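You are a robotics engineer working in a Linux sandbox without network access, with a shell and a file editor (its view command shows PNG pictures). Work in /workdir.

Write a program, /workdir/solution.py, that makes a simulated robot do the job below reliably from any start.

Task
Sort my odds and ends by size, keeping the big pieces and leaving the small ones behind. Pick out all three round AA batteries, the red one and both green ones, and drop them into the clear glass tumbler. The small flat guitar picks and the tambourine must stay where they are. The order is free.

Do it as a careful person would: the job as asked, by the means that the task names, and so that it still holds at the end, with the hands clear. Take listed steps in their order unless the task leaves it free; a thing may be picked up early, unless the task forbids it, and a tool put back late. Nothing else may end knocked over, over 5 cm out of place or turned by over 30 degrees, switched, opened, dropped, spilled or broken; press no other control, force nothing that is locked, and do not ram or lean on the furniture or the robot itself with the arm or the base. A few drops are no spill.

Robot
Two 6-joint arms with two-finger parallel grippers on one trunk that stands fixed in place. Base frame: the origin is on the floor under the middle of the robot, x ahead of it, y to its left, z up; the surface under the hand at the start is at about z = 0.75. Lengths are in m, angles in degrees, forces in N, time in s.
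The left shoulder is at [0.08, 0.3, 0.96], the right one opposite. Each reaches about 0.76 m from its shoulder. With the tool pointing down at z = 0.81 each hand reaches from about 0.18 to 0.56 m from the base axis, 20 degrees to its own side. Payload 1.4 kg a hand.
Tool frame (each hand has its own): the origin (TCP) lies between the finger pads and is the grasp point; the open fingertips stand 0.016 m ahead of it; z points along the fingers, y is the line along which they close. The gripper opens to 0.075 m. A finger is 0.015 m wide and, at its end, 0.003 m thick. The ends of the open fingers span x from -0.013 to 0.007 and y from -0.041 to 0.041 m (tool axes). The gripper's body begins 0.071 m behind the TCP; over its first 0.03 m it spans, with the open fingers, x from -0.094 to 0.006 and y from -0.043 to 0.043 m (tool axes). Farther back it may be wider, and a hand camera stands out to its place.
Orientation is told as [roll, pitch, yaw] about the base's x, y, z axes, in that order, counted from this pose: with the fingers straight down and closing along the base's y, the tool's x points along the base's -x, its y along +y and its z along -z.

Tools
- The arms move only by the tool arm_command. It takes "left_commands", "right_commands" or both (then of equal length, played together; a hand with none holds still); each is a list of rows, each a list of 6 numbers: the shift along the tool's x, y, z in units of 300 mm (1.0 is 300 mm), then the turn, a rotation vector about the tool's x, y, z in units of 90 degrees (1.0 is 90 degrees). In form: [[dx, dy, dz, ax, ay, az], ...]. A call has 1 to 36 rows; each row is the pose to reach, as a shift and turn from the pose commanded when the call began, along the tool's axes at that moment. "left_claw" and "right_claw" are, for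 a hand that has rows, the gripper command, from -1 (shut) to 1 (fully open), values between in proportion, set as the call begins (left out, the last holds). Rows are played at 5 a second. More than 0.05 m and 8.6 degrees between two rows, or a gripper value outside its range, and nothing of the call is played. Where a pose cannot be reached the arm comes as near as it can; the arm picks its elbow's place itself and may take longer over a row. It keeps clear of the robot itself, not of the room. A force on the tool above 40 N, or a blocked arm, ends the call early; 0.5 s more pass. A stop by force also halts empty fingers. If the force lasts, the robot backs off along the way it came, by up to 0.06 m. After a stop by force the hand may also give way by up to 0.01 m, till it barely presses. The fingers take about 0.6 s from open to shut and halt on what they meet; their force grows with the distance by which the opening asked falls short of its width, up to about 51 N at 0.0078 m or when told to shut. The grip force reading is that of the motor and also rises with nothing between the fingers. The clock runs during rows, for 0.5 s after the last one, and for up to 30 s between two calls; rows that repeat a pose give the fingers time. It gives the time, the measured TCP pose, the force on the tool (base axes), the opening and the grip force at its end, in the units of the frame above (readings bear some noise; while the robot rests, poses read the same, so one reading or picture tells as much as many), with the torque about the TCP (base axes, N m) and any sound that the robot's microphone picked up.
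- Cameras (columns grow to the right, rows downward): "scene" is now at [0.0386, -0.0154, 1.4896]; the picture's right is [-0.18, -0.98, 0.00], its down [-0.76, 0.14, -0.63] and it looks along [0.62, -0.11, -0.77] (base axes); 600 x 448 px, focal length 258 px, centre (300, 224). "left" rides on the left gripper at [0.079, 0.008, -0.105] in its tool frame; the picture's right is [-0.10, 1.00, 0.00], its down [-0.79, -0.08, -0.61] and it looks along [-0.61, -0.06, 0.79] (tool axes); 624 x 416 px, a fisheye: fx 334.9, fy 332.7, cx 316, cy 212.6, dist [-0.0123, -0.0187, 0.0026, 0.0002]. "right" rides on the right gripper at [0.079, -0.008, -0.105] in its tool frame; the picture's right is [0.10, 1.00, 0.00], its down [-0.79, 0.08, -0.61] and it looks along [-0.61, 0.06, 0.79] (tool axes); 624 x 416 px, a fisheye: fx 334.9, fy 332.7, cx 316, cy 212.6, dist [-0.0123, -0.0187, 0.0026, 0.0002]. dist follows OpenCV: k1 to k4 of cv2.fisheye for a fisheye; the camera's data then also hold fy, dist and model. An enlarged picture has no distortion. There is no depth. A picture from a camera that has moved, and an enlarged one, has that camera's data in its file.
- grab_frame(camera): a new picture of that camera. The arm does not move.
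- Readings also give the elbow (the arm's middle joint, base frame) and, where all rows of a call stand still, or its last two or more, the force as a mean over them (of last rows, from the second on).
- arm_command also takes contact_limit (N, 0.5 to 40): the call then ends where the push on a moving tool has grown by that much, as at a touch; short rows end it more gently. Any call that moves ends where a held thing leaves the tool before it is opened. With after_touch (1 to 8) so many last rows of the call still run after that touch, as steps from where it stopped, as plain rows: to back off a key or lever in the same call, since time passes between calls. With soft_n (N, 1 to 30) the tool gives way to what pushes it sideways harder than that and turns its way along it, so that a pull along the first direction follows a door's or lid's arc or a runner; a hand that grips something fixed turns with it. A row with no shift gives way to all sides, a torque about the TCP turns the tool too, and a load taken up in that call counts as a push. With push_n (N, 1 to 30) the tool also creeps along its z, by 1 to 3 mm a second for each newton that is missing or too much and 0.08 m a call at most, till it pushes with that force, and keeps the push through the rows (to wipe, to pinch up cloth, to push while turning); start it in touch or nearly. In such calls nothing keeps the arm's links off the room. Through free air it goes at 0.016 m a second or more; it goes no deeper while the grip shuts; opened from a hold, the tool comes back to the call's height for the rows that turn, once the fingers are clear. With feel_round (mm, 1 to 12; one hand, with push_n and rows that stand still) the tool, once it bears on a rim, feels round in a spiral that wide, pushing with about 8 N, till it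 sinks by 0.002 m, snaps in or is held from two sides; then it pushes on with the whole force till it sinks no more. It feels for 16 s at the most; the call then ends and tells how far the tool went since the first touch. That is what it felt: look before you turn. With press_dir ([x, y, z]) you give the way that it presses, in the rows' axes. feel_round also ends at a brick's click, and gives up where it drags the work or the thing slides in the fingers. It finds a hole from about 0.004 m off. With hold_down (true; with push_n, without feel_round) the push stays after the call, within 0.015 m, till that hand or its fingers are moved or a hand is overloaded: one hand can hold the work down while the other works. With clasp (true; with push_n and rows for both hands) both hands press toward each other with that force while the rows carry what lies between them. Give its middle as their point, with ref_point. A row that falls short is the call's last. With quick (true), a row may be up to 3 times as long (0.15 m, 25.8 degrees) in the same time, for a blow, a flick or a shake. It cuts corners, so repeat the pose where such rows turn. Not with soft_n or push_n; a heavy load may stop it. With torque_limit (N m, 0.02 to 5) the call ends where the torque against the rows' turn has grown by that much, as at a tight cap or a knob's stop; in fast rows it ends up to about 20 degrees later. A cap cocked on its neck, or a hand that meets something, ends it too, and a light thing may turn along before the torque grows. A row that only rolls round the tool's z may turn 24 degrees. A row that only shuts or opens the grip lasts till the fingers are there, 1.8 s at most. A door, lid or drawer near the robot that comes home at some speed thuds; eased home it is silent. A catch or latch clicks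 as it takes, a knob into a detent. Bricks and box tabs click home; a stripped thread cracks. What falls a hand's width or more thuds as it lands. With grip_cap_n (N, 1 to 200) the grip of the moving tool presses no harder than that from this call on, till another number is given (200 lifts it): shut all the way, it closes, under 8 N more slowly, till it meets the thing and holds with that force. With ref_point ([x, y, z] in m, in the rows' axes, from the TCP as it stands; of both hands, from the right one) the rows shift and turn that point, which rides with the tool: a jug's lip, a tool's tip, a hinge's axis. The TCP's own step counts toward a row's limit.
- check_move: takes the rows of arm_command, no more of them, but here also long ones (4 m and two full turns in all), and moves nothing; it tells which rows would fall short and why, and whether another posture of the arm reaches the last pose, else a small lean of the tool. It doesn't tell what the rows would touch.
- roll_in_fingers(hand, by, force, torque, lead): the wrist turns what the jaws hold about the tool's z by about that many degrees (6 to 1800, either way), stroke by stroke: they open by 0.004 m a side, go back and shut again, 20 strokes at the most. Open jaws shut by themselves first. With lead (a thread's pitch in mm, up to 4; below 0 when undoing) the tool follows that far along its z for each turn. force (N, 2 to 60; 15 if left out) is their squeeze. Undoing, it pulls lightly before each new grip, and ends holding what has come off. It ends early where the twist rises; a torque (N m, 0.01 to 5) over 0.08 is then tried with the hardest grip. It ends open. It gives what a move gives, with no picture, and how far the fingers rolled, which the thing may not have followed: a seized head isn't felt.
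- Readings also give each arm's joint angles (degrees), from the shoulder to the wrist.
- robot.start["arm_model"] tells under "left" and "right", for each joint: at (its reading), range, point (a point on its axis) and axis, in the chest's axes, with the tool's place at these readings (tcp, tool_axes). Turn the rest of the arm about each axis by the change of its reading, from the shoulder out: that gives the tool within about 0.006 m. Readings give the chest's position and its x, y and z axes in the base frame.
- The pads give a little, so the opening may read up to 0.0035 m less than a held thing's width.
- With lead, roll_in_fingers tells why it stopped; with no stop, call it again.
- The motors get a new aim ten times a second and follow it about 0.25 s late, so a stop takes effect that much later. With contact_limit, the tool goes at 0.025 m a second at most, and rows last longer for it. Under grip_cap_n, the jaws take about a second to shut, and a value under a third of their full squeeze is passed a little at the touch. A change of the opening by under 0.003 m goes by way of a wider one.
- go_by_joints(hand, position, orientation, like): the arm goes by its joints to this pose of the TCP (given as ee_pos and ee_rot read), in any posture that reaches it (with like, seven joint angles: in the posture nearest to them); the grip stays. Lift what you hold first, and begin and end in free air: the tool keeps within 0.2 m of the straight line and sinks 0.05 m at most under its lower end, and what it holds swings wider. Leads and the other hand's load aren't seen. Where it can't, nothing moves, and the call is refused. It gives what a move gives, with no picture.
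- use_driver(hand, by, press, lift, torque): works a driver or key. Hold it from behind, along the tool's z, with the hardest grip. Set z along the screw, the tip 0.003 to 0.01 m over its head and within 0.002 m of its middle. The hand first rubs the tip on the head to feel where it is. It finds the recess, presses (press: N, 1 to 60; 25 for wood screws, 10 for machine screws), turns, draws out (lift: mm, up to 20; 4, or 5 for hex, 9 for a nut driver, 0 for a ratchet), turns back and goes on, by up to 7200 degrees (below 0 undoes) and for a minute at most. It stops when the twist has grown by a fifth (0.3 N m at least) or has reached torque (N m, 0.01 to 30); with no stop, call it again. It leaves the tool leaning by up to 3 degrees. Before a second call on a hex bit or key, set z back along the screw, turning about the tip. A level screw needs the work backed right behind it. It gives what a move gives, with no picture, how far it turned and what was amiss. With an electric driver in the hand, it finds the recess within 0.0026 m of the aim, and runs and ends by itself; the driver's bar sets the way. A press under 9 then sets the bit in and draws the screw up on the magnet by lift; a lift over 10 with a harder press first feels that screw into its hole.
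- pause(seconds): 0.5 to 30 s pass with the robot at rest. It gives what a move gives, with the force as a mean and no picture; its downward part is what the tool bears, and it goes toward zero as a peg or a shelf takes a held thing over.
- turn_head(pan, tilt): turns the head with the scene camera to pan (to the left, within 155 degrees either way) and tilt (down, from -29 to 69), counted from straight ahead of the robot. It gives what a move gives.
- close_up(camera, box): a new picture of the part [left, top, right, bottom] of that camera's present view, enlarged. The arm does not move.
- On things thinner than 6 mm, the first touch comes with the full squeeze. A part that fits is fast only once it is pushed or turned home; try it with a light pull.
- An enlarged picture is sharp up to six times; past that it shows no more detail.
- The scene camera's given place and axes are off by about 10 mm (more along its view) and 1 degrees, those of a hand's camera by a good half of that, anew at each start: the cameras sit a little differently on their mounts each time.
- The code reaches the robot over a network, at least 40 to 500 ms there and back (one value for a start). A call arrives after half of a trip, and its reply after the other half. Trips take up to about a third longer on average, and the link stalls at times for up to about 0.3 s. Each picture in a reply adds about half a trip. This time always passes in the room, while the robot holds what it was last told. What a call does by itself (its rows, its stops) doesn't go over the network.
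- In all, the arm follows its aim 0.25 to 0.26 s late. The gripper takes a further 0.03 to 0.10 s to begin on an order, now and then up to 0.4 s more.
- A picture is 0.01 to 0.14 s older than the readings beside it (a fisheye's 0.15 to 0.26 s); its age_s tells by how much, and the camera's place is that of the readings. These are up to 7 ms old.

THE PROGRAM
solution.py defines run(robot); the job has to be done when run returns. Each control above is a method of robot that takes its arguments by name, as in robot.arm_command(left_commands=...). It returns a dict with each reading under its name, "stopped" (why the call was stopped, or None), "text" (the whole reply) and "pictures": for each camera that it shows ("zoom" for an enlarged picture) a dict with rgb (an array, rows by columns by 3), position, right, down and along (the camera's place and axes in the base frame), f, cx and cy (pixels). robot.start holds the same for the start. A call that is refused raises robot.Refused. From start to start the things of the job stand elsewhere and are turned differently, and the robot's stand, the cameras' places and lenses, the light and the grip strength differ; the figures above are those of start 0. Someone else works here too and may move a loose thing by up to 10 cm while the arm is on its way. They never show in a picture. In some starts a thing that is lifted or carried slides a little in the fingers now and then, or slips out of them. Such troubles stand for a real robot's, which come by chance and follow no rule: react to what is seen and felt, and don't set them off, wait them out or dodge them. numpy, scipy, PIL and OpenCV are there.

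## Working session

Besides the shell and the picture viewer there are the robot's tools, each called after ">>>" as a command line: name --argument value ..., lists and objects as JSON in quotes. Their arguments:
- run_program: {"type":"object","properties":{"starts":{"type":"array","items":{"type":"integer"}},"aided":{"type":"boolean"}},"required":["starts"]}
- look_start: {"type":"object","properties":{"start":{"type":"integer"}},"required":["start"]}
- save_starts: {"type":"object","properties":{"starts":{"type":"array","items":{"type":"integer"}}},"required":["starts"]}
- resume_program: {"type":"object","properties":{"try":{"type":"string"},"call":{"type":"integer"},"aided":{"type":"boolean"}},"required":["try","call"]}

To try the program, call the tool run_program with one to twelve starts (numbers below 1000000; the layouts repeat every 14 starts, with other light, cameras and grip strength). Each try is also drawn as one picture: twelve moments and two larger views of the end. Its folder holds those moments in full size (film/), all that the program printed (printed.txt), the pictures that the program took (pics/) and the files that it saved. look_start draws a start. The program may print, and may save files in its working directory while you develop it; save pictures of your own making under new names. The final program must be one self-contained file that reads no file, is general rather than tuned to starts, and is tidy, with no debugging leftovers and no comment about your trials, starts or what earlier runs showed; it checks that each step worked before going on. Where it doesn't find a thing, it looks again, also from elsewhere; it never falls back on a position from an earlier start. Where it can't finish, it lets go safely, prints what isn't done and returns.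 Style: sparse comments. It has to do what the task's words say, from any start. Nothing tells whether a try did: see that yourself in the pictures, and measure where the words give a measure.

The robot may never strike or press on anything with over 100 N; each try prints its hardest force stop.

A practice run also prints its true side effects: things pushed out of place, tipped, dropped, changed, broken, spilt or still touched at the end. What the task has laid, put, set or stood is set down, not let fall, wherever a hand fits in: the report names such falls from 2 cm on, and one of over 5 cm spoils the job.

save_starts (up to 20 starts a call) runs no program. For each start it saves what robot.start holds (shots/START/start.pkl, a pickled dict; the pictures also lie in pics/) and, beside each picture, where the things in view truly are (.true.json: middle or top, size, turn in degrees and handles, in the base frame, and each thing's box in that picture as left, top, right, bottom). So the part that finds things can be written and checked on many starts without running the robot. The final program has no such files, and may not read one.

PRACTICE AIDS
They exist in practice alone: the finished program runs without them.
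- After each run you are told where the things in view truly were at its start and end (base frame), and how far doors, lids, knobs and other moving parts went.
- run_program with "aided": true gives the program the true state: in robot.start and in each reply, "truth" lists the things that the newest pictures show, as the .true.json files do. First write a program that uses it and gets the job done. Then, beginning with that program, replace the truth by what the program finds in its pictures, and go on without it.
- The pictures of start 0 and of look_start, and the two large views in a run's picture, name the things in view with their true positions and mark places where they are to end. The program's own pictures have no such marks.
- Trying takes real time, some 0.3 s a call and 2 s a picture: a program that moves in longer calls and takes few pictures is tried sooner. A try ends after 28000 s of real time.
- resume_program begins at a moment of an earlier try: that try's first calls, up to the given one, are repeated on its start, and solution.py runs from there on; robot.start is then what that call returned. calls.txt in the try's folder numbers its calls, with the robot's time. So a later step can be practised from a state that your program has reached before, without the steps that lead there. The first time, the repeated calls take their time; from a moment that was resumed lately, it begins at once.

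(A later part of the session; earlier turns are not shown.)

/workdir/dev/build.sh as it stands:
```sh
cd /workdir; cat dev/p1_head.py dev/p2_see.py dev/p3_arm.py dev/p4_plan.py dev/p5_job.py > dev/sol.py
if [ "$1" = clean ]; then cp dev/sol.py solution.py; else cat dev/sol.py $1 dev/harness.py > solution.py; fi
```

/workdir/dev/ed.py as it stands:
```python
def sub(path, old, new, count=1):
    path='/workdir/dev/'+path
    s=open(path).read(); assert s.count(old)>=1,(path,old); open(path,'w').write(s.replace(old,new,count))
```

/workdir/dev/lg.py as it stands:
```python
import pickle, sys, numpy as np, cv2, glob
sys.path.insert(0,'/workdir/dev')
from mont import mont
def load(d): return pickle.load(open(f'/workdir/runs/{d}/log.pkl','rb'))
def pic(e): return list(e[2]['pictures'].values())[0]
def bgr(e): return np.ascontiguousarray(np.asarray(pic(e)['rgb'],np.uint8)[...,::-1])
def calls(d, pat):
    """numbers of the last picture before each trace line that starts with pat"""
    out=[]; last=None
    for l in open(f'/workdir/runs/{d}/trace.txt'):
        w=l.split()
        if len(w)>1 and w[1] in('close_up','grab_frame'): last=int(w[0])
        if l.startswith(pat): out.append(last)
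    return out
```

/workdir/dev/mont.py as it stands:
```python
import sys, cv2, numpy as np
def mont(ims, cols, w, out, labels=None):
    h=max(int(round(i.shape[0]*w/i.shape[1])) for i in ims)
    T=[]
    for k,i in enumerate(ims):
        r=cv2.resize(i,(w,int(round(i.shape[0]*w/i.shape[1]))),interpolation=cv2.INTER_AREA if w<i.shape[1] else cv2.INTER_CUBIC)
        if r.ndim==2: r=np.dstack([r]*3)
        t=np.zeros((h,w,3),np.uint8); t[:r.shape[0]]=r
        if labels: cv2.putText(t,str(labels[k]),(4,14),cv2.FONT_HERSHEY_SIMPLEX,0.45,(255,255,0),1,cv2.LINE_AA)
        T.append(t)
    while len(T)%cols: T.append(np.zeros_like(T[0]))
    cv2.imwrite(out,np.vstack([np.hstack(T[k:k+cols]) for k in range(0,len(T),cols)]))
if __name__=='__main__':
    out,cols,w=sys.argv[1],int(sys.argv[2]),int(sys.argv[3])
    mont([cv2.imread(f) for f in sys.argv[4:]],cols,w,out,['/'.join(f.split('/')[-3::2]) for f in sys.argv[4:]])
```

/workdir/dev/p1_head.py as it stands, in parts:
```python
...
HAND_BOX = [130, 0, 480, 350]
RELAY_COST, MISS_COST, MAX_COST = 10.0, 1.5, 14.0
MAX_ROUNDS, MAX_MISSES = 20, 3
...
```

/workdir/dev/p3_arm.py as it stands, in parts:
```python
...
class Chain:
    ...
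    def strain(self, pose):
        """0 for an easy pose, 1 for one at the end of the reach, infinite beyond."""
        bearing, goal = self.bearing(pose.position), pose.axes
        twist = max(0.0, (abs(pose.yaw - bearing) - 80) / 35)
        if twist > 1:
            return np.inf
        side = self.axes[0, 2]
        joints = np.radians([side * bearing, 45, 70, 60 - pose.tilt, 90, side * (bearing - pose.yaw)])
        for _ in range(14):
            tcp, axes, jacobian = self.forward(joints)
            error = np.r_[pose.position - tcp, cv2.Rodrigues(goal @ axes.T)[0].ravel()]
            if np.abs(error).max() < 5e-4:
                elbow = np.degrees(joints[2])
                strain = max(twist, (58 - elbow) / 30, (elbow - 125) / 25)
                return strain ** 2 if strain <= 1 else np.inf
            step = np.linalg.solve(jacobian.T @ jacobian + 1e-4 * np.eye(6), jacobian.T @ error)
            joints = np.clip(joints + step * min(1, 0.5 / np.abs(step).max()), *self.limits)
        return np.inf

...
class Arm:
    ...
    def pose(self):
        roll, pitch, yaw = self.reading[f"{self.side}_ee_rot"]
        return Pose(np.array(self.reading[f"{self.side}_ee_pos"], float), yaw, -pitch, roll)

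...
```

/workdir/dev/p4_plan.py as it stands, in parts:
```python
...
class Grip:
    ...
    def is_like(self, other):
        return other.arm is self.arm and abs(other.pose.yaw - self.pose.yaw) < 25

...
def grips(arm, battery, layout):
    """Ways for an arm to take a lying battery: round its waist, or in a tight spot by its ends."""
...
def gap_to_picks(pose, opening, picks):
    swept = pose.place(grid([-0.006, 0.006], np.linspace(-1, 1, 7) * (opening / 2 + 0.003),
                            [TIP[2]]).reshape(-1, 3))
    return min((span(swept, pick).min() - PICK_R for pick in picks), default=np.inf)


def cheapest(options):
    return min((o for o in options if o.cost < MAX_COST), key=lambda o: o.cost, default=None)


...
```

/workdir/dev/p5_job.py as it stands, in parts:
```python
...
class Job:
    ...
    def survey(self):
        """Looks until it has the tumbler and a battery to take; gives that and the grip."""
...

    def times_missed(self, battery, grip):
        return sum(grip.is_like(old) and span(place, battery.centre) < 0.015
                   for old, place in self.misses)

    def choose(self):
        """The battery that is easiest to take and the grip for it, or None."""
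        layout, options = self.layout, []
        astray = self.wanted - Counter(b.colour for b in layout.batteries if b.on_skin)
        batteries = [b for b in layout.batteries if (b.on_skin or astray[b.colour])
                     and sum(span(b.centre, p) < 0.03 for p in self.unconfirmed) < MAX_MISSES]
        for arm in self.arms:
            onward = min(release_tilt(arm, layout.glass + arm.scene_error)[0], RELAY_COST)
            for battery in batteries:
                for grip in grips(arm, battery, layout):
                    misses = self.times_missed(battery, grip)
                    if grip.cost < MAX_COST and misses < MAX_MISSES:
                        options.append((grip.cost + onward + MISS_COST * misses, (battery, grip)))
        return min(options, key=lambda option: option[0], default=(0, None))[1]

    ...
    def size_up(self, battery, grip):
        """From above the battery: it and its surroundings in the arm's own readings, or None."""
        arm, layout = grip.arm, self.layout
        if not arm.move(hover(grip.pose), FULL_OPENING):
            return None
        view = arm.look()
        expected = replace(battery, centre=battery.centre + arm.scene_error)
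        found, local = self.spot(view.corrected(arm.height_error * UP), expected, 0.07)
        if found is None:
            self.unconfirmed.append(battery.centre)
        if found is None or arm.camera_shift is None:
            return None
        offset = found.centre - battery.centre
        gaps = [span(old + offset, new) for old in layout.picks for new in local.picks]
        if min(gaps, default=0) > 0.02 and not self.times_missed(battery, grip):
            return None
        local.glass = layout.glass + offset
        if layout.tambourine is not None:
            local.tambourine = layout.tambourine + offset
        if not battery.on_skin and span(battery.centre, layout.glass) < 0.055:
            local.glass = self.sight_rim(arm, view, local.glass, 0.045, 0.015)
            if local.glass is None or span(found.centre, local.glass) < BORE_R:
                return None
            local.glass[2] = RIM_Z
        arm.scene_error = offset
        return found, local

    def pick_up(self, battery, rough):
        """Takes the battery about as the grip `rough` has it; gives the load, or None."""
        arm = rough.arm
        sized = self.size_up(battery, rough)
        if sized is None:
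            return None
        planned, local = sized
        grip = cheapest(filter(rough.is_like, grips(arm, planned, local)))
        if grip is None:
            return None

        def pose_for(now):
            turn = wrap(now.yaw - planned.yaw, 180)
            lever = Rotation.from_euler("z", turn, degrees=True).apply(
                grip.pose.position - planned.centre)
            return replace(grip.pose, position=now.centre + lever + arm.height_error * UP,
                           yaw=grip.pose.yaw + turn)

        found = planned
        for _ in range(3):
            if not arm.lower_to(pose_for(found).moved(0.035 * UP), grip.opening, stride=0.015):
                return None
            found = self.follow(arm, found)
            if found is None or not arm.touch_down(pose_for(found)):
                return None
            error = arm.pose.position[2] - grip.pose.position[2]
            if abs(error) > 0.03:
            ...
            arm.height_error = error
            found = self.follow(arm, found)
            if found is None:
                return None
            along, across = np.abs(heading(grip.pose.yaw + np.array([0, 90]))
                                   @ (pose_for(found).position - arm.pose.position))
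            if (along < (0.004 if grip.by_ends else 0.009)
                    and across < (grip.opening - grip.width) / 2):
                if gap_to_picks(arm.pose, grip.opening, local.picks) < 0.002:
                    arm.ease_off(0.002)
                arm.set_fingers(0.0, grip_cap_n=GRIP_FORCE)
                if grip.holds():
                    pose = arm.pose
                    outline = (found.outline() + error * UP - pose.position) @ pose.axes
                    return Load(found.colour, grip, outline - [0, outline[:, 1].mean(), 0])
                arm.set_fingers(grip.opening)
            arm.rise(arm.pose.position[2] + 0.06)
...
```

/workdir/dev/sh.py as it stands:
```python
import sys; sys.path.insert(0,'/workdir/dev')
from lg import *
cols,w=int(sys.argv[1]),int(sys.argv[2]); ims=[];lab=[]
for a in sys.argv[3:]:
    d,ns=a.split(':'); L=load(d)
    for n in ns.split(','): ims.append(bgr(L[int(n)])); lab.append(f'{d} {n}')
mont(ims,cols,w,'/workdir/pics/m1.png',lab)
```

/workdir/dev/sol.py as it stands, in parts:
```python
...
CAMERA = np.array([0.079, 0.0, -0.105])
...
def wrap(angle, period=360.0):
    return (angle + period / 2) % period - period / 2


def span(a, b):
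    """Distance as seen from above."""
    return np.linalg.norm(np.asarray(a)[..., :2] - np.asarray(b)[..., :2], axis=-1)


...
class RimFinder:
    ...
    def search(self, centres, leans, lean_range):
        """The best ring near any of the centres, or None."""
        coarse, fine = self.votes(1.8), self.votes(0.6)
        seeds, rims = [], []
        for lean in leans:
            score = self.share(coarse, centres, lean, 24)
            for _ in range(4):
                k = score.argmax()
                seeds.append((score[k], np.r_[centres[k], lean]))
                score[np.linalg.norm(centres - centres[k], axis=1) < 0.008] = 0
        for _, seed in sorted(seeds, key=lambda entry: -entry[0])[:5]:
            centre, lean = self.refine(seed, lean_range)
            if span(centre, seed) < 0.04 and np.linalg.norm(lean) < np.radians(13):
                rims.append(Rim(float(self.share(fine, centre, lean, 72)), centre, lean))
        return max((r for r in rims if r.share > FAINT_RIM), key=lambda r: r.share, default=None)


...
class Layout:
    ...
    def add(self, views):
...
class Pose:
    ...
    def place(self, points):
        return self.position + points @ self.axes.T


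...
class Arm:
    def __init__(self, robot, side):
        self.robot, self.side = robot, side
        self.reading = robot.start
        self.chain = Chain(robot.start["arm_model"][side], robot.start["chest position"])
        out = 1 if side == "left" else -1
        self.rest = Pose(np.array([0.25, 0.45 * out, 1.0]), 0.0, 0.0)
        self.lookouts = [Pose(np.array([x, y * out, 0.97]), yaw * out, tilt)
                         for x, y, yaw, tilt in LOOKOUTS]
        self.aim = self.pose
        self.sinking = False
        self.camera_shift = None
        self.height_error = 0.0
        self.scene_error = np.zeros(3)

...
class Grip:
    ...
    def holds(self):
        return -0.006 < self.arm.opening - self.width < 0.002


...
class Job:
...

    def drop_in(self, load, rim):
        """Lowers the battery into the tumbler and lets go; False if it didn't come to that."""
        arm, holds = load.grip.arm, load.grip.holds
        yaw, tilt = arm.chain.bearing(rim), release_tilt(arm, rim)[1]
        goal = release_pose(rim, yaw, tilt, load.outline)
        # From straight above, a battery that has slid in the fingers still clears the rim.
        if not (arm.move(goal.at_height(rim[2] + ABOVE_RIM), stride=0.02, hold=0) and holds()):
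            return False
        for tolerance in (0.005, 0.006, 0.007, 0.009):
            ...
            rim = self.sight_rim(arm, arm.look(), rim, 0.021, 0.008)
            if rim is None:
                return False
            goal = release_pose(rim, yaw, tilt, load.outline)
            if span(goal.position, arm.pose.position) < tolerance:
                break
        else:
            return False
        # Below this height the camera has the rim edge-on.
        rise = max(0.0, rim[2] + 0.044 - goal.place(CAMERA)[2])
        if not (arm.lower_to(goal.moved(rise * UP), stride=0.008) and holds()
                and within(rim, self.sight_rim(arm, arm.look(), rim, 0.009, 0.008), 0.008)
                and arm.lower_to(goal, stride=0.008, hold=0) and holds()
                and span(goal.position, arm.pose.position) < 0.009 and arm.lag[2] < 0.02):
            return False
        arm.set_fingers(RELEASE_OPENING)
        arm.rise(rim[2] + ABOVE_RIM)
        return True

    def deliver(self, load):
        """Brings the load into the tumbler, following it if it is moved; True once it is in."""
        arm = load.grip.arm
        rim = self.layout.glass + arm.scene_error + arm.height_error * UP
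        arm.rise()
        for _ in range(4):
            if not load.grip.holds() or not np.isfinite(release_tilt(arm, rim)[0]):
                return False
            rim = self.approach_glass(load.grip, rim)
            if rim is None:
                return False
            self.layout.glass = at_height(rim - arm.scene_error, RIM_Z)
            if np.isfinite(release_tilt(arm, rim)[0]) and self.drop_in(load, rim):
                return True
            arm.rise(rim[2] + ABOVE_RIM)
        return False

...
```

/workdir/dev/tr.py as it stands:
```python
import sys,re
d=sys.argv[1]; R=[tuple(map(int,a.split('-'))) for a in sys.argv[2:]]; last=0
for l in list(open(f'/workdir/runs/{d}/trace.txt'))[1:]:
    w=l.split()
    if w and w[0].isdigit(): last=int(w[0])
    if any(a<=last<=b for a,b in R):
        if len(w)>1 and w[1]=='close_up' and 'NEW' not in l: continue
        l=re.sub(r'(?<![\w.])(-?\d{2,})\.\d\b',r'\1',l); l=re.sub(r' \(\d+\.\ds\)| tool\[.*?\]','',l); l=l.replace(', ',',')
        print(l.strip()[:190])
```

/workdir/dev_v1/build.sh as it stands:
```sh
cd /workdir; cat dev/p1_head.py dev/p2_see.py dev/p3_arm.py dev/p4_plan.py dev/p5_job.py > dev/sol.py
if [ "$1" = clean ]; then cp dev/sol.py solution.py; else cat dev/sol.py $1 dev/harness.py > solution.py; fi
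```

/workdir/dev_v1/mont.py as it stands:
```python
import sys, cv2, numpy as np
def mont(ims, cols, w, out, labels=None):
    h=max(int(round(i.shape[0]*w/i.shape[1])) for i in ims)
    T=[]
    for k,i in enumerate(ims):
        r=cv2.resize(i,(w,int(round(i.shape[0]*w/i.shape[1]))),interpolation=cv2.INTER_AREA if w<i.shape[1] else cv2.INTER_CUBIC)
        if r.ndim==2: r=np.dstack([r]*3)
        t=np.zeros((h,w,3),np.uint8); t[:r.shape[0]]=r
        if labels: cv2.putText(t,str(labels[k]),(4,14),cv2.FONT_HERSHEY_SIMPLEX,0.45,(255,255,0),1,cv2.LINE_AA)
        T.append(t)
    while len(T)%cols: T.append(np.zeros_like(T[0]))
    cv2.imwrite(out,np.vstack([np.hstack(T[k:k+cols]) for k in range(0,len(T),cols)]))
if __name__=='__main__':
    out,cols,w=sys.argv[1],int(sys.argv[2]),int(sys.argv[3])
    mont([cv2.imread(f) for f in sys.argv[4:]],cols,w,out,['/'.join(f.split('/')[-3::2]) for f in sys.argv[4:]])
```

```bash
cd /workdir && python - <<'EOF'
import sys; sys.path.insert(0,'/workdir/dev')
from ed import sub
from lg import load
import numpy as np
sub('p1_head.py','10.0, 1.5, 14.0','10.0, 1.5, 20.0')
L=load('008_start6')
m=L[0][2]['arm_model']
m={s:{k:np.asarray(v).tolist() for k,v in m[s].items()} for s in ('left','right')}
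open('/workdir/dev/resume_extra.py','w').write(f'''

_MODEL={m!r}
WANTED=("red",)
_init=Job.__init__
def _init2(s, robot):
    robot.start.setdefault("arm_model", _MODEL); _init(s, robot)
Job.__init__=_init2
''')
EOF
sh dev/build.sh dev/resume_extra.py; sed -n 99,101p runs/008_start6/calls.txt; grep -n "^add" runs/008_start10/trace.txt | sed -n 1,6p | cut -c1-200; grep -n "go_by" runs/008_start10/calls.txt | head
```

```text
99 126.2 s arm_command
100 127.0 s go_by_joints
101 127.1 s close_up
12:add -> Layout(t[436.0, -58.0, 798.0] g[472.8, 103.6, 842.0] [r[484.7, -19.8, 805.1]@89 g[407.4, -105.9, 805.1]@-89 g[392.5, -19.2, 805.1]@90] picks 2) (1.2s)
41:add -> Layout(t[434.0, -60.0, 798.0] g[472.9, 103.6, 842.0] [r[486.5, -19.9, 805.1]@90 g[393.9, -18.7, 805.1]@90 g[419.9, -53.7, 805.1]@-24 g[427.1, -33.0, 805.1]@-51] picks 1) (1.5s)
84:add -> Layout(t[434.0, -60.0, 798.0] g[472.8, 103.7, 842.0] [g[393.9, -18.7, 805.1]@90 g[423.6, -37.9, 805.1]@72] picks 1) (1.1s)
113:add -> Layout(t[434.0, -60.0, 798.0] g[473.1, 104.0, 842.0] [g[419.8, -53.2, 805.1]@-26 g[427.6, -33.8, 805.1]@-53 g[357.8, 106.9, 757.1]@38] picks 1) (1.1s)
156:add -> Layout(t[434.0, -60.0, 798.0] g[473.1, 104.0, 842.0] [g[419.8, -53.2, 805.1]@-27 g[427.6, -33.7, 805.1]@-53] picks 1) (1.3s)
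168:add -> Layout(t[434.0, -60.0, 798.0] g[473.0, 104.0, 842.0] [g[419.7, -53.2, 805.1]@-26 g[427.6, -33.7, 805.1]@-53] picks 1) (1.2s)
3:3 3.6 s go_by_joints
6:6 7.1 s go_by_joints
26:26 34.7 s go_by_joints
51:51 69.2 s go_by_joints
70:70 96.6 s go_by_joints
94:94 133.6 s go_by_joints
101:101 146.9 s go_by_joints
108:108 157.2 s go_by_joints
115:115 168.0 s go_by_joints
136:136 201.9 s go_by_joints
```

>>> resume_program --try "008_start6" --call 100 --aided true

```text
start 6: the program ran to its end; ended at 236 s after 85 calls; force stops 0; side effects: none; picture: runs/011_start6/film.png
truly, at the start (base frame, m): aa battery middle [0.465, -0.01, 0.805], turned -90.0 degrees; tumbler middle [0.414, 0.184, 0.796], turned -150.0 degrees; aa battery middle [0.375, -0.01, 0.805], turned -90.0 degrees; aa battery middle [0.39, -0.095, 0.805], turned -90.0 degrees; guitar pick middle [0.474, -0.089, 0.799], turned -90.0 degrees; guitar pick middle [0.419, -0.049, 0.799], turned -90.0 degrees; microfibre cloth middle [0.561, -0.416, 0.753], its own corners [[0.395, -0.246, 0.753], [0.393, -0.57, 0.754], [0.716, -0.578, 0.753], [0.718, -0.255, 0.755]], 100% lying open; tambourine middle [0.425, -0.05, 0.774], turned -90.0 degrees; song book middle [0.665, -0.135, 0.757], turned -95.0 degrees
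truly, at the end (base frame, m): aa battery middle [0.408, 0.186, 0.781], turned -102.0 degrees; tumbler middle [0.414, 0.184, 0.796], turned -150.0 degrees; aa battery middle [0.429, 0.185, 0.787], turned 161.0 degrees; aa battery middle [0.401, 0.185, 0.769], turned -96.0 degrees; guitar pick middle [0.474, -0.089, 0.799], turned -90.0 degrees; guitar pick middle [0.465, -0.049, 0.799], turned -82.0 degrees; microfibre cloth middle [0.561, -0.416, 0.753], its own corners [[0.395, -0.246, 0.753], [0.393, -0.57, 0.754], [0.716, -0.578, 0.753], [0.718, -0.255, 0.755]], 100% lying open
truly, parts that move: tape stop key slides from 0 (shut) to 4 (open) mm: -0 at the start, -0 to -0 on the way, -0 at the end; tape play key slides from 0 (shut) to 4 (open) mm: -0 at the start, -0 to -0 on the way, -0 at the end; tape rewind key slides from 0 (shut) to 4 (open) mm: -0 at the start, -0 to -0 on the way, -0 at the end; cassette lid turns from 0 (shut) to 105 (open) degrees: -0 at the start, -0 to -0 on the way, -0 at the end
All three batteries are in the tumbler.
events []
```

```bash
cd /workdir && python dev/tr.py 011_start6 0-90 | grep -v "^add\|^colours\|^find_rim" | cut -c1-150 | head -90; python dev/tr.py 008_start6 17-40 | grep "NEW\|INJECT\|ease\|pick_up\|size_up" | cut -c1-200
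```

```text
1 127 l [249,449,999] [0.0,0.2,0.0] Fz0.9 w0.0203
2 128 l [249,449,999] [0.0,0.2,0.0] Fz-0.2 w0.0203
3 turn_head
4 grab_frame scene
survey -> [r[411,101,757]@68 Grip(left [415,112,766]y-112t0 o0.034 c17.72)]
8 136 l [421,133,903] [0.2,-0.1,-111] Fz-0.5 w0.0747 NEW tambourine[426,-50,774]@-90
find_camera_shift -> [9.4,-2.4,-8.1]
size_up -> [r[424,110,757]@69 Layout(t[419,-41,798] g[407,188,842] [r[424,110,757]@69 r[145,-183,757]@51 g[391,188,757]@86] picks 0)]
10 139 l [432,119,804] [0.6,-0.2,-111] Fz2.0 w0.0343
follow -> r[427,109,757]@67
12 141 l [432,117,769] [0.6,-0.1,-112] Fz2.4 w0.0343
13 142 l [432,118,765] [0.4,-0.1,-112] Fz2.3 w0.0343
14 142 l [433,119,765] [0.5,-0.1,-112] Fz3.3 w0.0343
touch_down -> True
follow -> r[428,110,757]@71
16 145 l [429,120,765] [-0.4,0.1,-112] Fz4.4 w0.0134 HELD[425,104,757] h[0.748,0.766]
pick_up -> Load(Grip(left [428,121,766]y-111t0 o0.034 c17.17) arr[-9.5,0.0,8.4])
17 147 l [428,121,893] [-1.2,0.2,-112] Fz-3.5 w0.0134 HELD[423,104,884] h[0.875,0.893]
18 151 l [390,194,925] [-0.3,-35,-17] Fz0.1 w0.0133 HELD[405,189,930] h[0.909,0.952]
sight_rim -> [413,184,836]
release_pose -> [401,188,840]y-18t36
20 153 l [402,189,915] [0.0,-36,-18] Fz2.4 w0.0133 HELD[417,184,921] h[0.899,0.943]
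21 154 l [400,189,868] [0.0,-36,-18] Fz2.2 w0.0133 HELD[415,184,874] h[0.852,0.896]
sight_rim -> [413,184,836]
release_pose -> [402,188,840]y-18t36
23 156 l [401,189,841] [0.0,-36,-18] Fz2.1 w0.0133 HELD[416,183,847] h[0.825,0.869]
sight_rim -> None
drop_in -> False
25 158 l [399,189,905] [0.0,-35,-18] Fz-2.5 w0.0133 HELD[414,184,910] h[0.888,0.932]
26 159 l [393,191,915] [0.0,-35,-18] Fz-2.7 w0.0133 HELD[408,185,920] h[0.898,0.942]
sight_rim -> [413,184,836]
release_pose -> [402,188,840]y-18t36
28 161 l [399,188,912] [0.0,-36,-18] Fz0.5 w0.0133 HELD[414,183,918] h[0.896,0.94]
29 162 l [401,188,868] [0.0,-36,-17] Fz1.4 w0.0133 HELD[416,182,874] h[0.852,0.896]
sight_rim -> [413,184,836]
release_pose -> [402,188,840]y-18t36
31 164 l [403,187,840] [0.0,-36,-17] Fz1.4 w0.0133 HELD[418,182,846] h[0.824,0.869]
sight_rim -> None
drop_in -> False
33 166 l [398,189,903] [0.0,-35,-17] Fz-3.6 w0.0133 HELD[413,183,908] h[0.886,0.93]
34 167 l [393,190,914] [0.0,-35,-18] Fz-2.3 w0.0133 HELD[408,185,920] h[0.898,0.942]
sight_rim -> [414,184,836]
release_pose -> [402,188,840]y-18t36
36 168 l [398,188,910] [0.0,-35,-18] Fz-0.8 w0.0133 HELD[413,183,916] h[0.894,0.938]
37 170 l [402,187,868] [0.0,-36,-17] Fz2.4 w0.0133 HELD[417,182,874] h[0.852,0.896]
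sight_rim -> [414,184,836]
release_pose -> [402,188,840]y-18t36
39 172 l [402,188,840] [0.0,-36,-17] Fz1.2 w0.0133 HELD[417,182,846] h[0.824,0.868]
sight_rim -> None
drop_in -> False
41 174 l [400,189,906] [0.0,-35,-17] Fz-2.6 w0.0133 HELD[414,183,911] h[0.889,0.933]
42 175 l [395,191,917] [0.0,-35,-17] Fz-2.2 w0.0133 HELD[410,185,922] h[0.9,0.944]
sight_rim -> [413,186,836]
release_pose -> [402,189,840]y-18t36
44 176 l [402,190,915] [0.0,-36,-17] Fz-0.7 w0.0133 HELD[416,183,921] h[0.899,0.943]
45 178 l [403,189,868] [0.1,-36,-17] Fz1.0 w0.0133 HELD[418,183,874] h[0.852,0.896]
sight_rim -> [414,185,836]
release_pose -> [402,189,840]y-18t36
47 180 l [401,188,841] [0.1,-36,-18] Fz2.4 w0.0133 HELD[416,183,847] h[0.825,0.869]
sight_rim -> None
drop_in -> False
49 182 l [399,189,903] [0.1,-35,-18] Fz-2.8 w0.0133 HELD[414,184,909] h[0.887,0.93]
deliver -> False
50 187 l [369,-30,904] [0.3,-0.7,-124] Fz-0.6 w0.0133 HELD[361,-48,893] h[0.885,0.902]
51 189 l [369,-33,845] [0.4,-0.5,-124] Fz2.1 w0.0133 HELD[362,-50,835] h[0.827,0.844]
52 191 l [371,-34,815] [0.5,-0.5,-124] Fz3.2 w0.0133 HELD[362,-51,805] h[0.797,0.814]
53 191 l [370,-34,815] [0.5,-0.5,-125] Fz4.4 w0.0133 HELD[362,-51,805] h[0.797,0.814]
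touch_down -> True
54 194 l [374,-38,816] [1.6,-0.6,-125] Fz-0.2 w0.0341 NEW aa battery[362,-51,805]@-127
55 195 l [369,-30,892] [-1.0,0.4,-125] Fz-2.1 w0.0341
set_down -> None
56 200 l [247,448,999] [0.4,-0.1,-0.1] Fz-2.0 w0.0341
57 201 l [249,448,999] [0.4,-0.2,-0.1] Fz-0.1 w0.0341
survey -> [r[350,-51,805]@53 Grip(right [352,-48,814]y53t0 o0.034 c0.00)]
61 206 r [339,-64,900] [0.3,0.0,53] Fz-1.2 w0.0748
find_camera_shift -> [-9.7,-0.0,5.6]
size_up -> [r[362,-47,805]@56 Layout(t[417,-46,798] g[406,183,842] [r[362,-47,805]@56] picks 1)]
63 208 r [363,-46,851] [0.2,0.3,55] Fz0.0 w0.0338
follow -> r[363,-48,805]@56
65 210 r [366,-42,820] [0.1,-0.4,55] Fz1.7 w0.0338
66 211 r [365,-42,815] [0.1,-0.3,55] Fz2.6 w0.0338
67 212 r [366,-43,814] [0.1,-0.4,55] Fz4.0 w0.0338
touch_down -> True
follow -> r[363,-49,805]@55
69 214 r [366,-43,814] [0.1,-0.4,55] Fz3.0 w0.0134 HELD[362,-51,805] h[0.797,0.814]
pick_up -> Load(Grip(right [364,-44,814]y56t0 o0.034 c0.00) arr[7.4,-0.0,8.9])
70 216 r [364,-45,890] [0.5,1.4,55] Fz-4.1 w0.0134 HELD[360,-53,880] h[0.871,0.89]
71 219 r [389,158,928] [0.6,-41,54] Fz0.8 w0.0134 HELD[389,156,913] h[0.89,0.936]
sight_rim -> [413,187,845]
release_pose -> [413,187,841]y54t42
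pick_up -> Load(Grip(right [390,-88,814]y92t0 o0.034 c0.00) arr[6.7,0.0,9.0])
INJECT drop
22 27 r [391,-17,910] [0.0,-12,81] Fz-0.8 w0.0245 NEW aa battery[302,87,759]@-154 NEW aa battery[425,-26,805]@-90 NEW guitar pick[443,-49,799]@-86
23 29 r [390,-17,910] [0.0,-12,81] Fz0.1 w0.0 NEW aa battery[221,266,757]@-155
size_up -> [g[425,-24,805]@-82 Layout(t[420,-46,798] g[408,182,842] [r[466,-5.6,805]@-87 g[425,-24,805]@-82] picks 2)]
37 48 r [428,-20,815] [-0.3,-7.3,96] Fz3.7 w0.0133 HELD[467,-10,805] h[0.797,0.814] HELD[427,-26,805] h[0.796,0.815] NEW guitar pick[465,-49,799]@-82
pick_up -> Load(Grip(right [425,-21,814]y98t7 o0.034 c0.10) arr[5.7,0.0,8.5])
release_pose -> [413,185,850]y54t42
```

```bash
cd /workdir && python dev/sh.py 3 420 011_start6:22,24 010_start113:29; grep -n "find_rim_near" runs/011_start6/trace.txt | sed -n 1,7p | cut -c1-120
```

```text
30:find_rim_near -> Rim(0.89 [411.8, 183.1, 836.5] [-1.2  0.8]) (0.4s)
36:find_rim_near -> Rim(0.67 [412.6, 183.9, 835.9] [-1.4  1.7]) (0.4s)
41:find_rim_near -> None (0.4s)
47:find_rim_near -> Rim(0.88 [412.2, 183.0, 836.0] [-1.2  0.9]) (0.4s)
53:find_rim_near -> Rim(0.65 [412.8, 184.2, 836.0] [-1.4  1.8]) (0.4s)
58:find_rim_near -> None (0.4s)
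64:find_rim_near -> Rim(0.88 [412.6, 182.6, 836.6] [-1.3  1. ]) (0.4s)Traceback (most recent call last):
  File "/workdir/dev/sh.py", line 6, in <module>
    for n in ns.split(','): ims.append(bgr(L[int(n)])); lab.append(f'{d} {n}')
                                       ~~~^^^^^^^^^^^
  File "/workdir/dev/lg.py", line 6, in bgr
    def bgr(e): return np.ascontiguousarray(np.asarray(pic(e)['rgb'],np.uint8)[...,::-1])
                                                       ~~~^^^
  File "/workdir/dev/lg.py", line 5, in pic
    def pic(e): return list(e[2]['pictures'].values())[0]
                       ~~~~~~~~~~~~~~~~~~~~~~~~~~~~~~~^^^
IndexError: list index out of range
```

View /workdir/pics/m1.png

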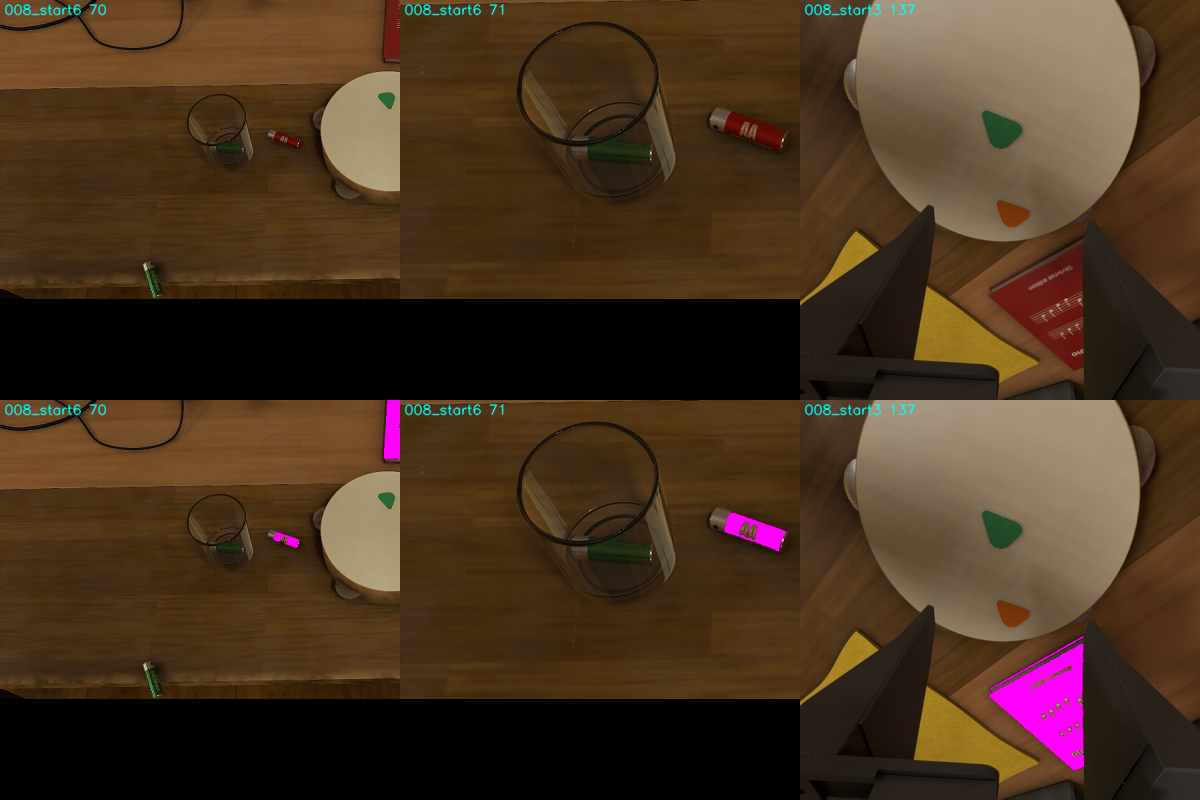

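```bash
cd /workdir && python - <<'EOF'
import sys; sys.path.insert(0,'/workdir/dev')
from lg import *
print(calls('009_start108','find_rim_near'))
EOF
grep "find_rim_near" runs/009_start108/trace.txt | cut -c1-60; python dev/sh.py 2 480 011_start6:22,24
```

```text
[21, 24, 26, 46, 49, 51, 71, 74, 76]
find_rim_near -> Rim(0.83 [458.6, 118.8, 849.1] [-0.1 -4. ])
find_rim_near -> Rim(0.74 [457.5, 118.9, 847.9] [-0.1 -4.1])
find_rim_near -> Rim(0.60 [455.7, 118.7, 848.3] [-0.1 -5. ])
find_rim_near -> Rim(0.84 [455.8, 110.4, 844.4] [-0.7 -1. ])
find_rim_near -> Rim(0.64 [455.0, 109.3, 843.7] [-0.9 -1.1])
find_rim_near -> Rim(0.47 [452.8, 110.0, 844.3] [ 0.2 -1.4])
find_rim_near -> Rim(0.82 [458.8, 118.8, 849.4] [-0.1 -4.1])
find_rim_near -> Rim(0.75 [457.4, 118.6, 847.8] [-0.2 -4.1])
find_rim_near -> Rim(0.61 [455.0, 118.3, 846.6] [-0.1 -4.6])
```

View /workdir/pics/m1.png

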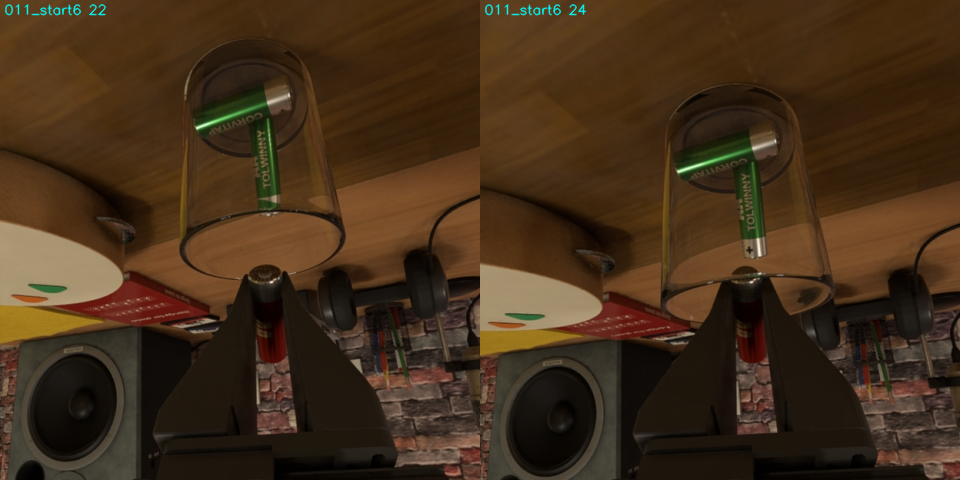

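```bash
cd /workdir && python - <<'EOF'
import sys; sys.path.insert(0,'/workdir/dev')
from ed import sub
sub('p5_job.py','    def drop_in(self, load, rim):','    def drop_in(self, load, rim, eye_height):')
sub('p5_job.py','''        # Below this height the camera has the rim edge-on.
        rise = max(0.0, rim[2] + 0.044 - goal.place(CAMERA)[2])
''','''        # A last look that the glass is still there; lower down the fingers hide the rim.
        rise = np.clip(rim[2] + eye_height - goal.place(CAMERA)[2], 0.0, rise)
''')
sub('p5_job.py','''        for _ in range(4):
            if not load.grip.holds() or''','''        for eye_height in (0.046, 0.054, 0.062, 0.07):
            if not load.grip.holds() or''')
sub('p5_job.py','self.drop_in(load, rim):','self.drop_in(load, rim, eye_height):')
EOF
sh dev/build.sh; python - <<'EOF'
import ast,re,collections
src=open('/workdir/dev/sol.py').read(); t=ast.parse(src)
names=collections.Counter(re.findall(r'[A-Za-z_]\w*',src))
defs=set()
for n in ast.walk(t):
    if isinstance(n,(ast.FunctionDef,ast.ClassDef)): defs.add(n.name)
    if isinstance(n,ast.Name) and isinstance(n.ctx,ast.Store): defs.add(n.id)
    if isinstance(n,ast.Attribute) and isinstance(n.ctx,ast.Store): defs.add(n.attr)
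    if isinstance(n,ast.alias): defs.add((n.asname or n.name))
    if isinstance(n,ast.arg): defs.add(n.arg)
print('once:',[d for d in defs if names[d]<2])
for f in ast.walk(t):
    if isinstance(f,ast.FunctionDef):
        st={n.id for n in ast.walk(f) if isinstance(n,ast.Name) and isinstance(n.ctx,ast.Store)}|{a.arg for a in f.args.args}
        ld={n.id for n in ast.walk(f) if isinstance(n,ast.Name) and isinstance(n.ctx,ast.Load)}
        if st-ld-{'_'}: print(f.name,st-ld-{'_'})
print('long:',[(i+1,len(l)) for i,l in enumerate(src.split('\n')) if len(l)>100]); print(len(src.split('\n')))
print([l.strip() for l in src.split('\n') if re.search(r'open\(|trial|truth|start \d',l)])
EOF
```

```text
once: ['run']
spot {'self'}
sight_rim {'self'}
long: [(526, 102)]
1130
[]
```

```bash
cd /workdir && python dev/tr.py 008_start10 0-175 | grep "^survey\|^size_up\|^pick_up\|pick\[\|^ease\|^follow -> None\|INJECT" | cut -c1-210 | head -40; echo; for d in 009_start101 009_start104 009_start107 009_start110 010_start115 010_start117 010_start119 010_start123 010_start124 010_start137; do python - <<EOF
import re
T=open('/workdir/runs/$d/trace.txt').read().split('\n')
k=[i for i,l in enumerate(T) if l.startswith('follow -> None')][0]
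f=lambda l: re.sub(r'\.\d|, 805','',' '.join(re.findall(r'[rg]\[[^\]]*\]@-?\d+',l)))
print('$d'[-3:],f([l for l in T[:k] if l.startswith('survey')][-1]),'->',f([l for l in T[k:] if l.startswith('add')][0]), re.search(r't\[.*?\]',[l for l in T[k:] if l.startswith('add')][0])[0])
EOF
done
```

```text
survey -> [g[407,-105,805]@-89 Grip(right [407,-101,814]y91t0 o0.034 c0.00)]
size_up -> [g[393,-87,805]@-85 Layout(t[421,-39,798] g[458,122,842] [r[462,7.5,805]@-87 g[393,-87,805]@-85 g[371,-3.4,805]@-84] picks 2)]
pick_up -> Load(Grip(right [392,-83,814]y95t0 o0.034 c0.00) arr[6.1,0.0,9.0])
INJECT drop
survey -> [r[486,-19,805]@90 Grip(right [486,-19,815]y90t21 o0.034 c1.15)]
size_up -> [r[472,-1.6,805]@-86 Layout(t[420,-41,798] g[458,121,842] [r[472,-1.6,805]@-86 g[386,-12,805]@-82 g[413,-27,805]@80] picks 2)]
pick_up -> Load(Grip(right [472,-0.6,815]y94t21 o0.034 c1.16) arr[9.4,0.0,6.5])
survey -> [g[393,-18,805]@90 Grip(right [393,-15,814]y90t7 o0.034 c0.16)]
size_up -> [g[379,-2.2,805]@-85 Layout(t[420,-43,798] g[458,120,842] [g[379,-2.2,805]@-85 g[409,-18,805]@80] picks 2)]
pick_up -> Load(Grip(right [379,6.7,814]y95t7 o0.034 c0.40) arr[13,-0.0,7.2])
INJECT drop
survey -> [g[357,106,757]@38 Grip(left [353,103,766]y-142t-10 o0.034 c1.56)]
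size_up -> [g[344,108,757]@39 Layout(t[420,-58,798] g[459,105,842] [r[457,96,757]@38 g[344,108,757]@39] picks 0)]
pick_up -> Load(Grip(left [340,104,766]y-141t-10 o0.034 c1.41) arr[3.6,-0.0,9.7])
survey -> [g[427,-33,805]@-53 Grip(right [420,-24,814]y127t-10 o0.025 c2.01)]
size_up -> [g[407,-19,805]@79 Layout(t[413,-45,798] g[452,118,842] [g[407,-19,805]@79] picks 2)]
pick_up -> None
survey -> [g[427,-33,805]@-53 Grip(right [420,-24,814]y-53t0 o0.034 c2.83)]
size_up -> [g[403,-20,805]@78 Layout(t[409,-46,798] g[448,117,842] [g[403,-20,805]@78] picks 1)]
pick_up -> None
survey -> [g[427,-33,805]@-53 Grip(left [418,-21,815]y-53t21 o0.025 c2.91)]
size_up -> None
pick_up -> None
survey -> [g[419,-53,805]@-26 Grip(right [428,-57,814]y-26t0 o0.034 c3.08)]
size_up -> [g[402,-22,805]@77 Layout(t[416,-28,798] g[455,135,842] [g[402,-22,805]@77] picks 1)]
pick_up -> Load(Grip(right [400,-21,814]y-13t0 o0.066 c4.01) arr[-0.3,0.0,8.9])
survey -> [g[412,-101,805]@15 Grip(right [416,-100,814]y15t0 o0.034 c0.00)]
size_up -> [g[394,-88,805]@22 Layout(t[418,-44,798] g[455,117,842] [g[394,-88,805]@22] picks 2)]
pick_up -> Load(Grip(right [398,-86,814]y22t0 o0.034 c0.00) arr[4.1,0.0,8.6])
INJECT drop

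101 g[389, -142]@-89 -> r[465, -58]@90 g[415, -158]@-81 g[375, -58]@-90 t[420.0, -98.0, 798.0]
104 g[377, -21]@-89 -> r[469, -22]@90 g[369, -84]@90 t[420.0, -62.0, 798.0]
107 r[410, -132]@-89 -> r[393, -158]@-89 g[332, -218]@-89 g[318, -131]@-89 t[364.0, -170.0, 798.0]
110 r[520, -56]@-89 -> r[518, -86]@-89 t[472.0, -98.0, 798.0]
115 g[393, -139]@-87 -> r[467, -54]@-89 g[377, -54]@-89 g[370, -120]@-80 t[422.0, -94.0, 798.0]
117 g[404, -188]@-88 -> r[480, -102]@-89 g[450, -202]@25 g[389, -103]@-88 t[434.0, -144.0, 798.0]
119 g[315, -20]@-88 -> r[405, -19]@-90 g[309, -84]@-90 t[358.0, -60.0, 798.0]
123 g[392, -145]@-89 -> r[470, -60]@89 g[377, -60]@89 g[366, -129]@-83 t[422.0, -100.0, 798.0]
124 g[419, -146]@-88 -> r[493, -64]@90 g[405, -63]@-90 g[392, -123]@-86 t[450.0, -104.0, 798.0]
137 g[404, -136]@-89 -> r[478, -54]@-90 g[390, -54]@-90 g[383, -117]@-86 t[434.0, -92.0, 798.0]
```

```bash
cd /workdir && python - <<'EOF'
import sys; sys.path.insert(0,'/workdir/dev')
from ed import sub
sub('p5_job.py','''    def times_missed(self, battery, grip):
        return sum(grip.is_like(old) and span(place, battery.centre) < 0.015
                   for old, place in self.misses)
''','''    def failed_grips(self, battery):
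        return [grip for grip, place in self.misses if span(place, battery.centre) < 0.015]
''')
sub('p5_job.py','misses = self.times_missed(battery, grip)','misses = sum(map(grip.is_like, self.failed_grips(battery)))')
sub('p5_job.py','''        gaps = [span(old + offset, new) for old in layout.picks for new in local.picks]
        if min(gaps, default=0) > 0.02 and not self.times_missed(battery, grip):
''','''        # If the picks don't show the same offset, something was moved since the survey.
        gaps = [span(old + offset, new) for old in layout.picks for new in local.picks]
        if min(gaps, default=0) > 0.02 and not self.failed_grips(battery):
''')
sub('p5_job.py','''    def pick_up(self, battery, rough):
        """Takes the battery about as the grip `rough` has it; gives the load, or None."""
        arm = rough.arm
        sized = self.size_up(battery, rough)
        if sized is None:
            return None
        planned, local = sized
        grip = cheapest(filter(rough.is_like, grips(arm, planned, local)))
        if grip is None:
            return None

''','''    def pick_up(self, battery, rough):
        """Takes the battery about as the grip `rough` has it; gives the load, or None."""
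        for _ in range(2):
            sized = rough and self.size_up(battery, rough)
            if sized is None:
                return None
            found, local = sized
            if abs(wrap(found.yaw - battery.yaw, 180)) < 20:
                grip = cheapest(filter(rough.is_like, grips(rough.arm, found, local)))
                return grip and self.grasp(found, grip, local.picks)
            battery.yaw = found.yaw
            rough = cheapest(grips(rough.arm, battery, self.layout))
        return None

    def grasp(self, planned, grip, picks):
        """Goes down round the battery, watching it, and shuts; gives the load, or None."""
        arm = grip.arm

''')
sub('p5_job.py','gap_to_picks(arm.pose, grip.opening, local.picks)','gap_to_picks(arm.pose, grip.opening, picks)')
sub('p3_arm.py','''        joints = np.radians([side * bearing, 45, 70, 60 - pose.tilt, 90, side * (bearing - pose.yaw)])
''','''        joints = np.radians([side * bearing, 45, 70, 60 - pose.tilt, 90,
                             side * (bearing - pose.yaw)])
''')
EOF
sed -i 's/WANTED=("red",)/WANTED=("green",)/' dev/resume_extra.py; sh dev/build.sh dev/resume_extra.py
```

```text
(no output)
```

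>>> resume_program --try "008_start10" --call 94 --aided true

```text
start 10: the program ran to its end; ended at 212 s after 62 calls; force stops 0; side effects: none; picture: runs/012_start10/film.png
truly, at the start (base frame, m): aa battery middle [0.465, -0.01, 0.805], turned -90.0 degrees; tumbler middle [0.454, 0.112, 0.796], turned -173.0 degrees; aa battery middle [0.375, -0.01, 0.805], turned -90.0 degrees; aa battery middle [0.39, -0.095, 0.805], turned -90.0 degrees; guitar pick middle [0.474, -0.089, 0.799], turned -90.0 degrees; guitar pick middle [0.419, -0.049, 0.799], turned -90.0 degrees; microfibre cloth middle [0.561, -0.416, 0.753], its own corners [[0.395, -0.246, 0.753], [0.393, -0.57, 0.754], [0.716, -0.578, 0.753], [0.718, -0.255, 0.755]], 100% lying open; tambourine middle [0.425, -0.05, 0.774], turned -90.0 degrees; headphone lead middle [0.665, 0.417, 0.76]; song book middle [0.665, -0.135, 0.757], turned -95.0 degrees; headphones middle [0.78, 0.22, 0.783], turned -90.0 degrees; microphone lead middle [0.772, 0.492, 0.762]
truly, at the end (base frame, m): aa battery middle [0.459, 0.099, 0.769], turned -162.0 degrees; tumbler middle [0.454, 0.112, 0.796], turned -173.0 degrees; aa battery middle [0.455, 0.125, 0.769], turned 172.0 degrees; aa battery middle [0.45, 0.11, 0.775], turned -169.0 degrees; guitar pick middle [0.474, -0.089, 0.799], turned -90.0 degrees; guitar pick middle [0.423, -0.049, 0.799], turned -88.0 degrees; microfibre cloth middle [0.561, -0.416, 0.753], its own corners [[0.395, -0.246, 0.753], [0.393, -0.57, 0.754], [0.716, -0.578, 0.753], [0.718, -0.255, 0.755]], 100% lying open
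truly, parts that move: tape stop key slides from 0 (shut) to 4 (open) mm: -0 at the start, -0 to -0 on the way, -0 at the end; tape play key slides from 0 (shut) to 4 (open) mm: -0 at the start, -0 to -0 on the way, -0 at the end; tape rewind key slides from 0 (shut) to 4 (open) mm: -0 at the start, -0 to -0 on the way, -0 at the end; cassette lid turns from 0 (shut) to 105 (open) degrees: -0 at the start, -0 to -0 on the way, -0 at the end; right speaker power switch slides from 0 (shut) to 6 (open) mm: 6 at the start, 6 to 6 on the way, 6 at the end; right speaker volume knob turns from 0 (shut) to 270 (open) degrees: 135 at the start, 135 to 135 on the way, 135 at the end
Not done: of the batteries, 1 green not seen in the tumbler.
events []
```

```bash
cd /workdir && python dev/tr.py 012_start10 0-36 | grep -v "^find_rim" | cut -c1-190 | head -50; python dev/sh.py 2 500 012_start10:5,9
```

```text
1 134 l [249,451,998] [-0.1,0.5,-0.1] Fz-0.7 w0.0202
2 135 l [249,450,998] [-0.2,0.3,-0.1] Fz0.6 w0.0202
3 turn_head
4 grab_frame scene
add -> Layout(t[434,-60,798] g[473,104,842] [g[419,-53,805]@-27 g[427,-33,805]@-53] picks 1)
colours_in_glass -> {'red': 233,'green': 225}
survey -> [g[427,-33,805]@-53 Grip(right [420,-24,814]y127t-10 o0.025 c2.00)]
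8 143 r [432,-42,901] [0.2,9.2,126] Fz-1.3 w0.0746 NEW tambourine[425,-50,774]@-90
find_camera_shift -> [2.8,0.2,2.1]
size_up -> [g[405,-18,805]@78 Layout(t[411,-44,798] g[450,119,842] [g[405,-18,805]@78] picks 1)]
10 147 r [424,-51,894] [0.7,-5.9,78] Fz0.6 w0.0746
size_up -> [g[409,-22,805]@79 Layout(t[416,-48,798] g[455,115,842] [g[409,-22,805]@79] picks 2)]
12 149 r [413,-14,859] [0.1,-7.2,79] Fz0.3 w0.034
follow -> g[409,-19,805]@78
14 151 r [412,-10,820] [-0.1,-7.6,78] Fz2.0 w0.034
15 152 r [412,-10,817] [-0.1,-7.6,78] Fz3.1 w0.034
16 153 r [412,-10,816] [-0.3,-7.5,78] Fz4.3 w0.0336
touch_down -> True
follow -> g[407,-20,805]@78
18 155 r [415,-9.8,816] [-1.1,-7.7,78] Fz4.2 w0.0136 HELD[411,-29,805] h[0.797,0.814] NEW guitar pick[423,-49,799]@-88
pick_up -> Load(Grip(right [411,-13,814]y79t7 o0.034 c0.25) arr[13,-0.0,7.4])
19 157 r [410,-14,891] [0.6,-5.6,78] Fz-2.8 w0.0136 HELD[405,-33,880] h[0.87,0.889]
20 160 r [438,93,916] [0.4,-40,46] Fz0.6 w0.0136 HELD[433,84,896] h[0.875,0.916]
sight_rim -> [452,119,848]
release_pose -> [455,122,844]y47t42
22 161 r [457,119,923] [0.5,-42,46] Fz-1.3 w0.0136 HELD[453,110,903] h[0.882,0.924]
23 162 r [457,120,893] [0.5,-42,46] Fz1.3 w0.0136 HELD[454,111,873] h[0.852,0.894]
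sight_rim -> [453,119,848]
release_pose -> [456,122,844]y47t42
25 165 r [457,121,869] [0.5,-42,46] Fz0.9 w0.0136 HELD[454,112,849] h[0.828,0.87]
sight_rim -> [454,120,848]
27 166 r [457,122,844] [0.5,-42,46] Fz1.8 w0.0136 HELD[454,112,823] h[0.802,0.844]
28 168 r [457,122,841] [0.6,-41,46] Fz1.4 w0.0202 NEW aa battery[450,110,775]@-169
29 170 r [456,120,907] [0.6,-40,46] Fz-2.3 w0.0202
drop_in -> True
deliver -> True
30 174 r [250,-448,999] [0.0,0.4,-0.1] Fz-3.5 w0.0202
31 175 r [250,-449,999] [0.0,0.2,-0.1] Fz1.2 w0.0202
add -> Layout(t[434,-60,798] g[472,103,842] [] picks 2)
colours_in_glass -> {'red': 121,'green': 555}
```

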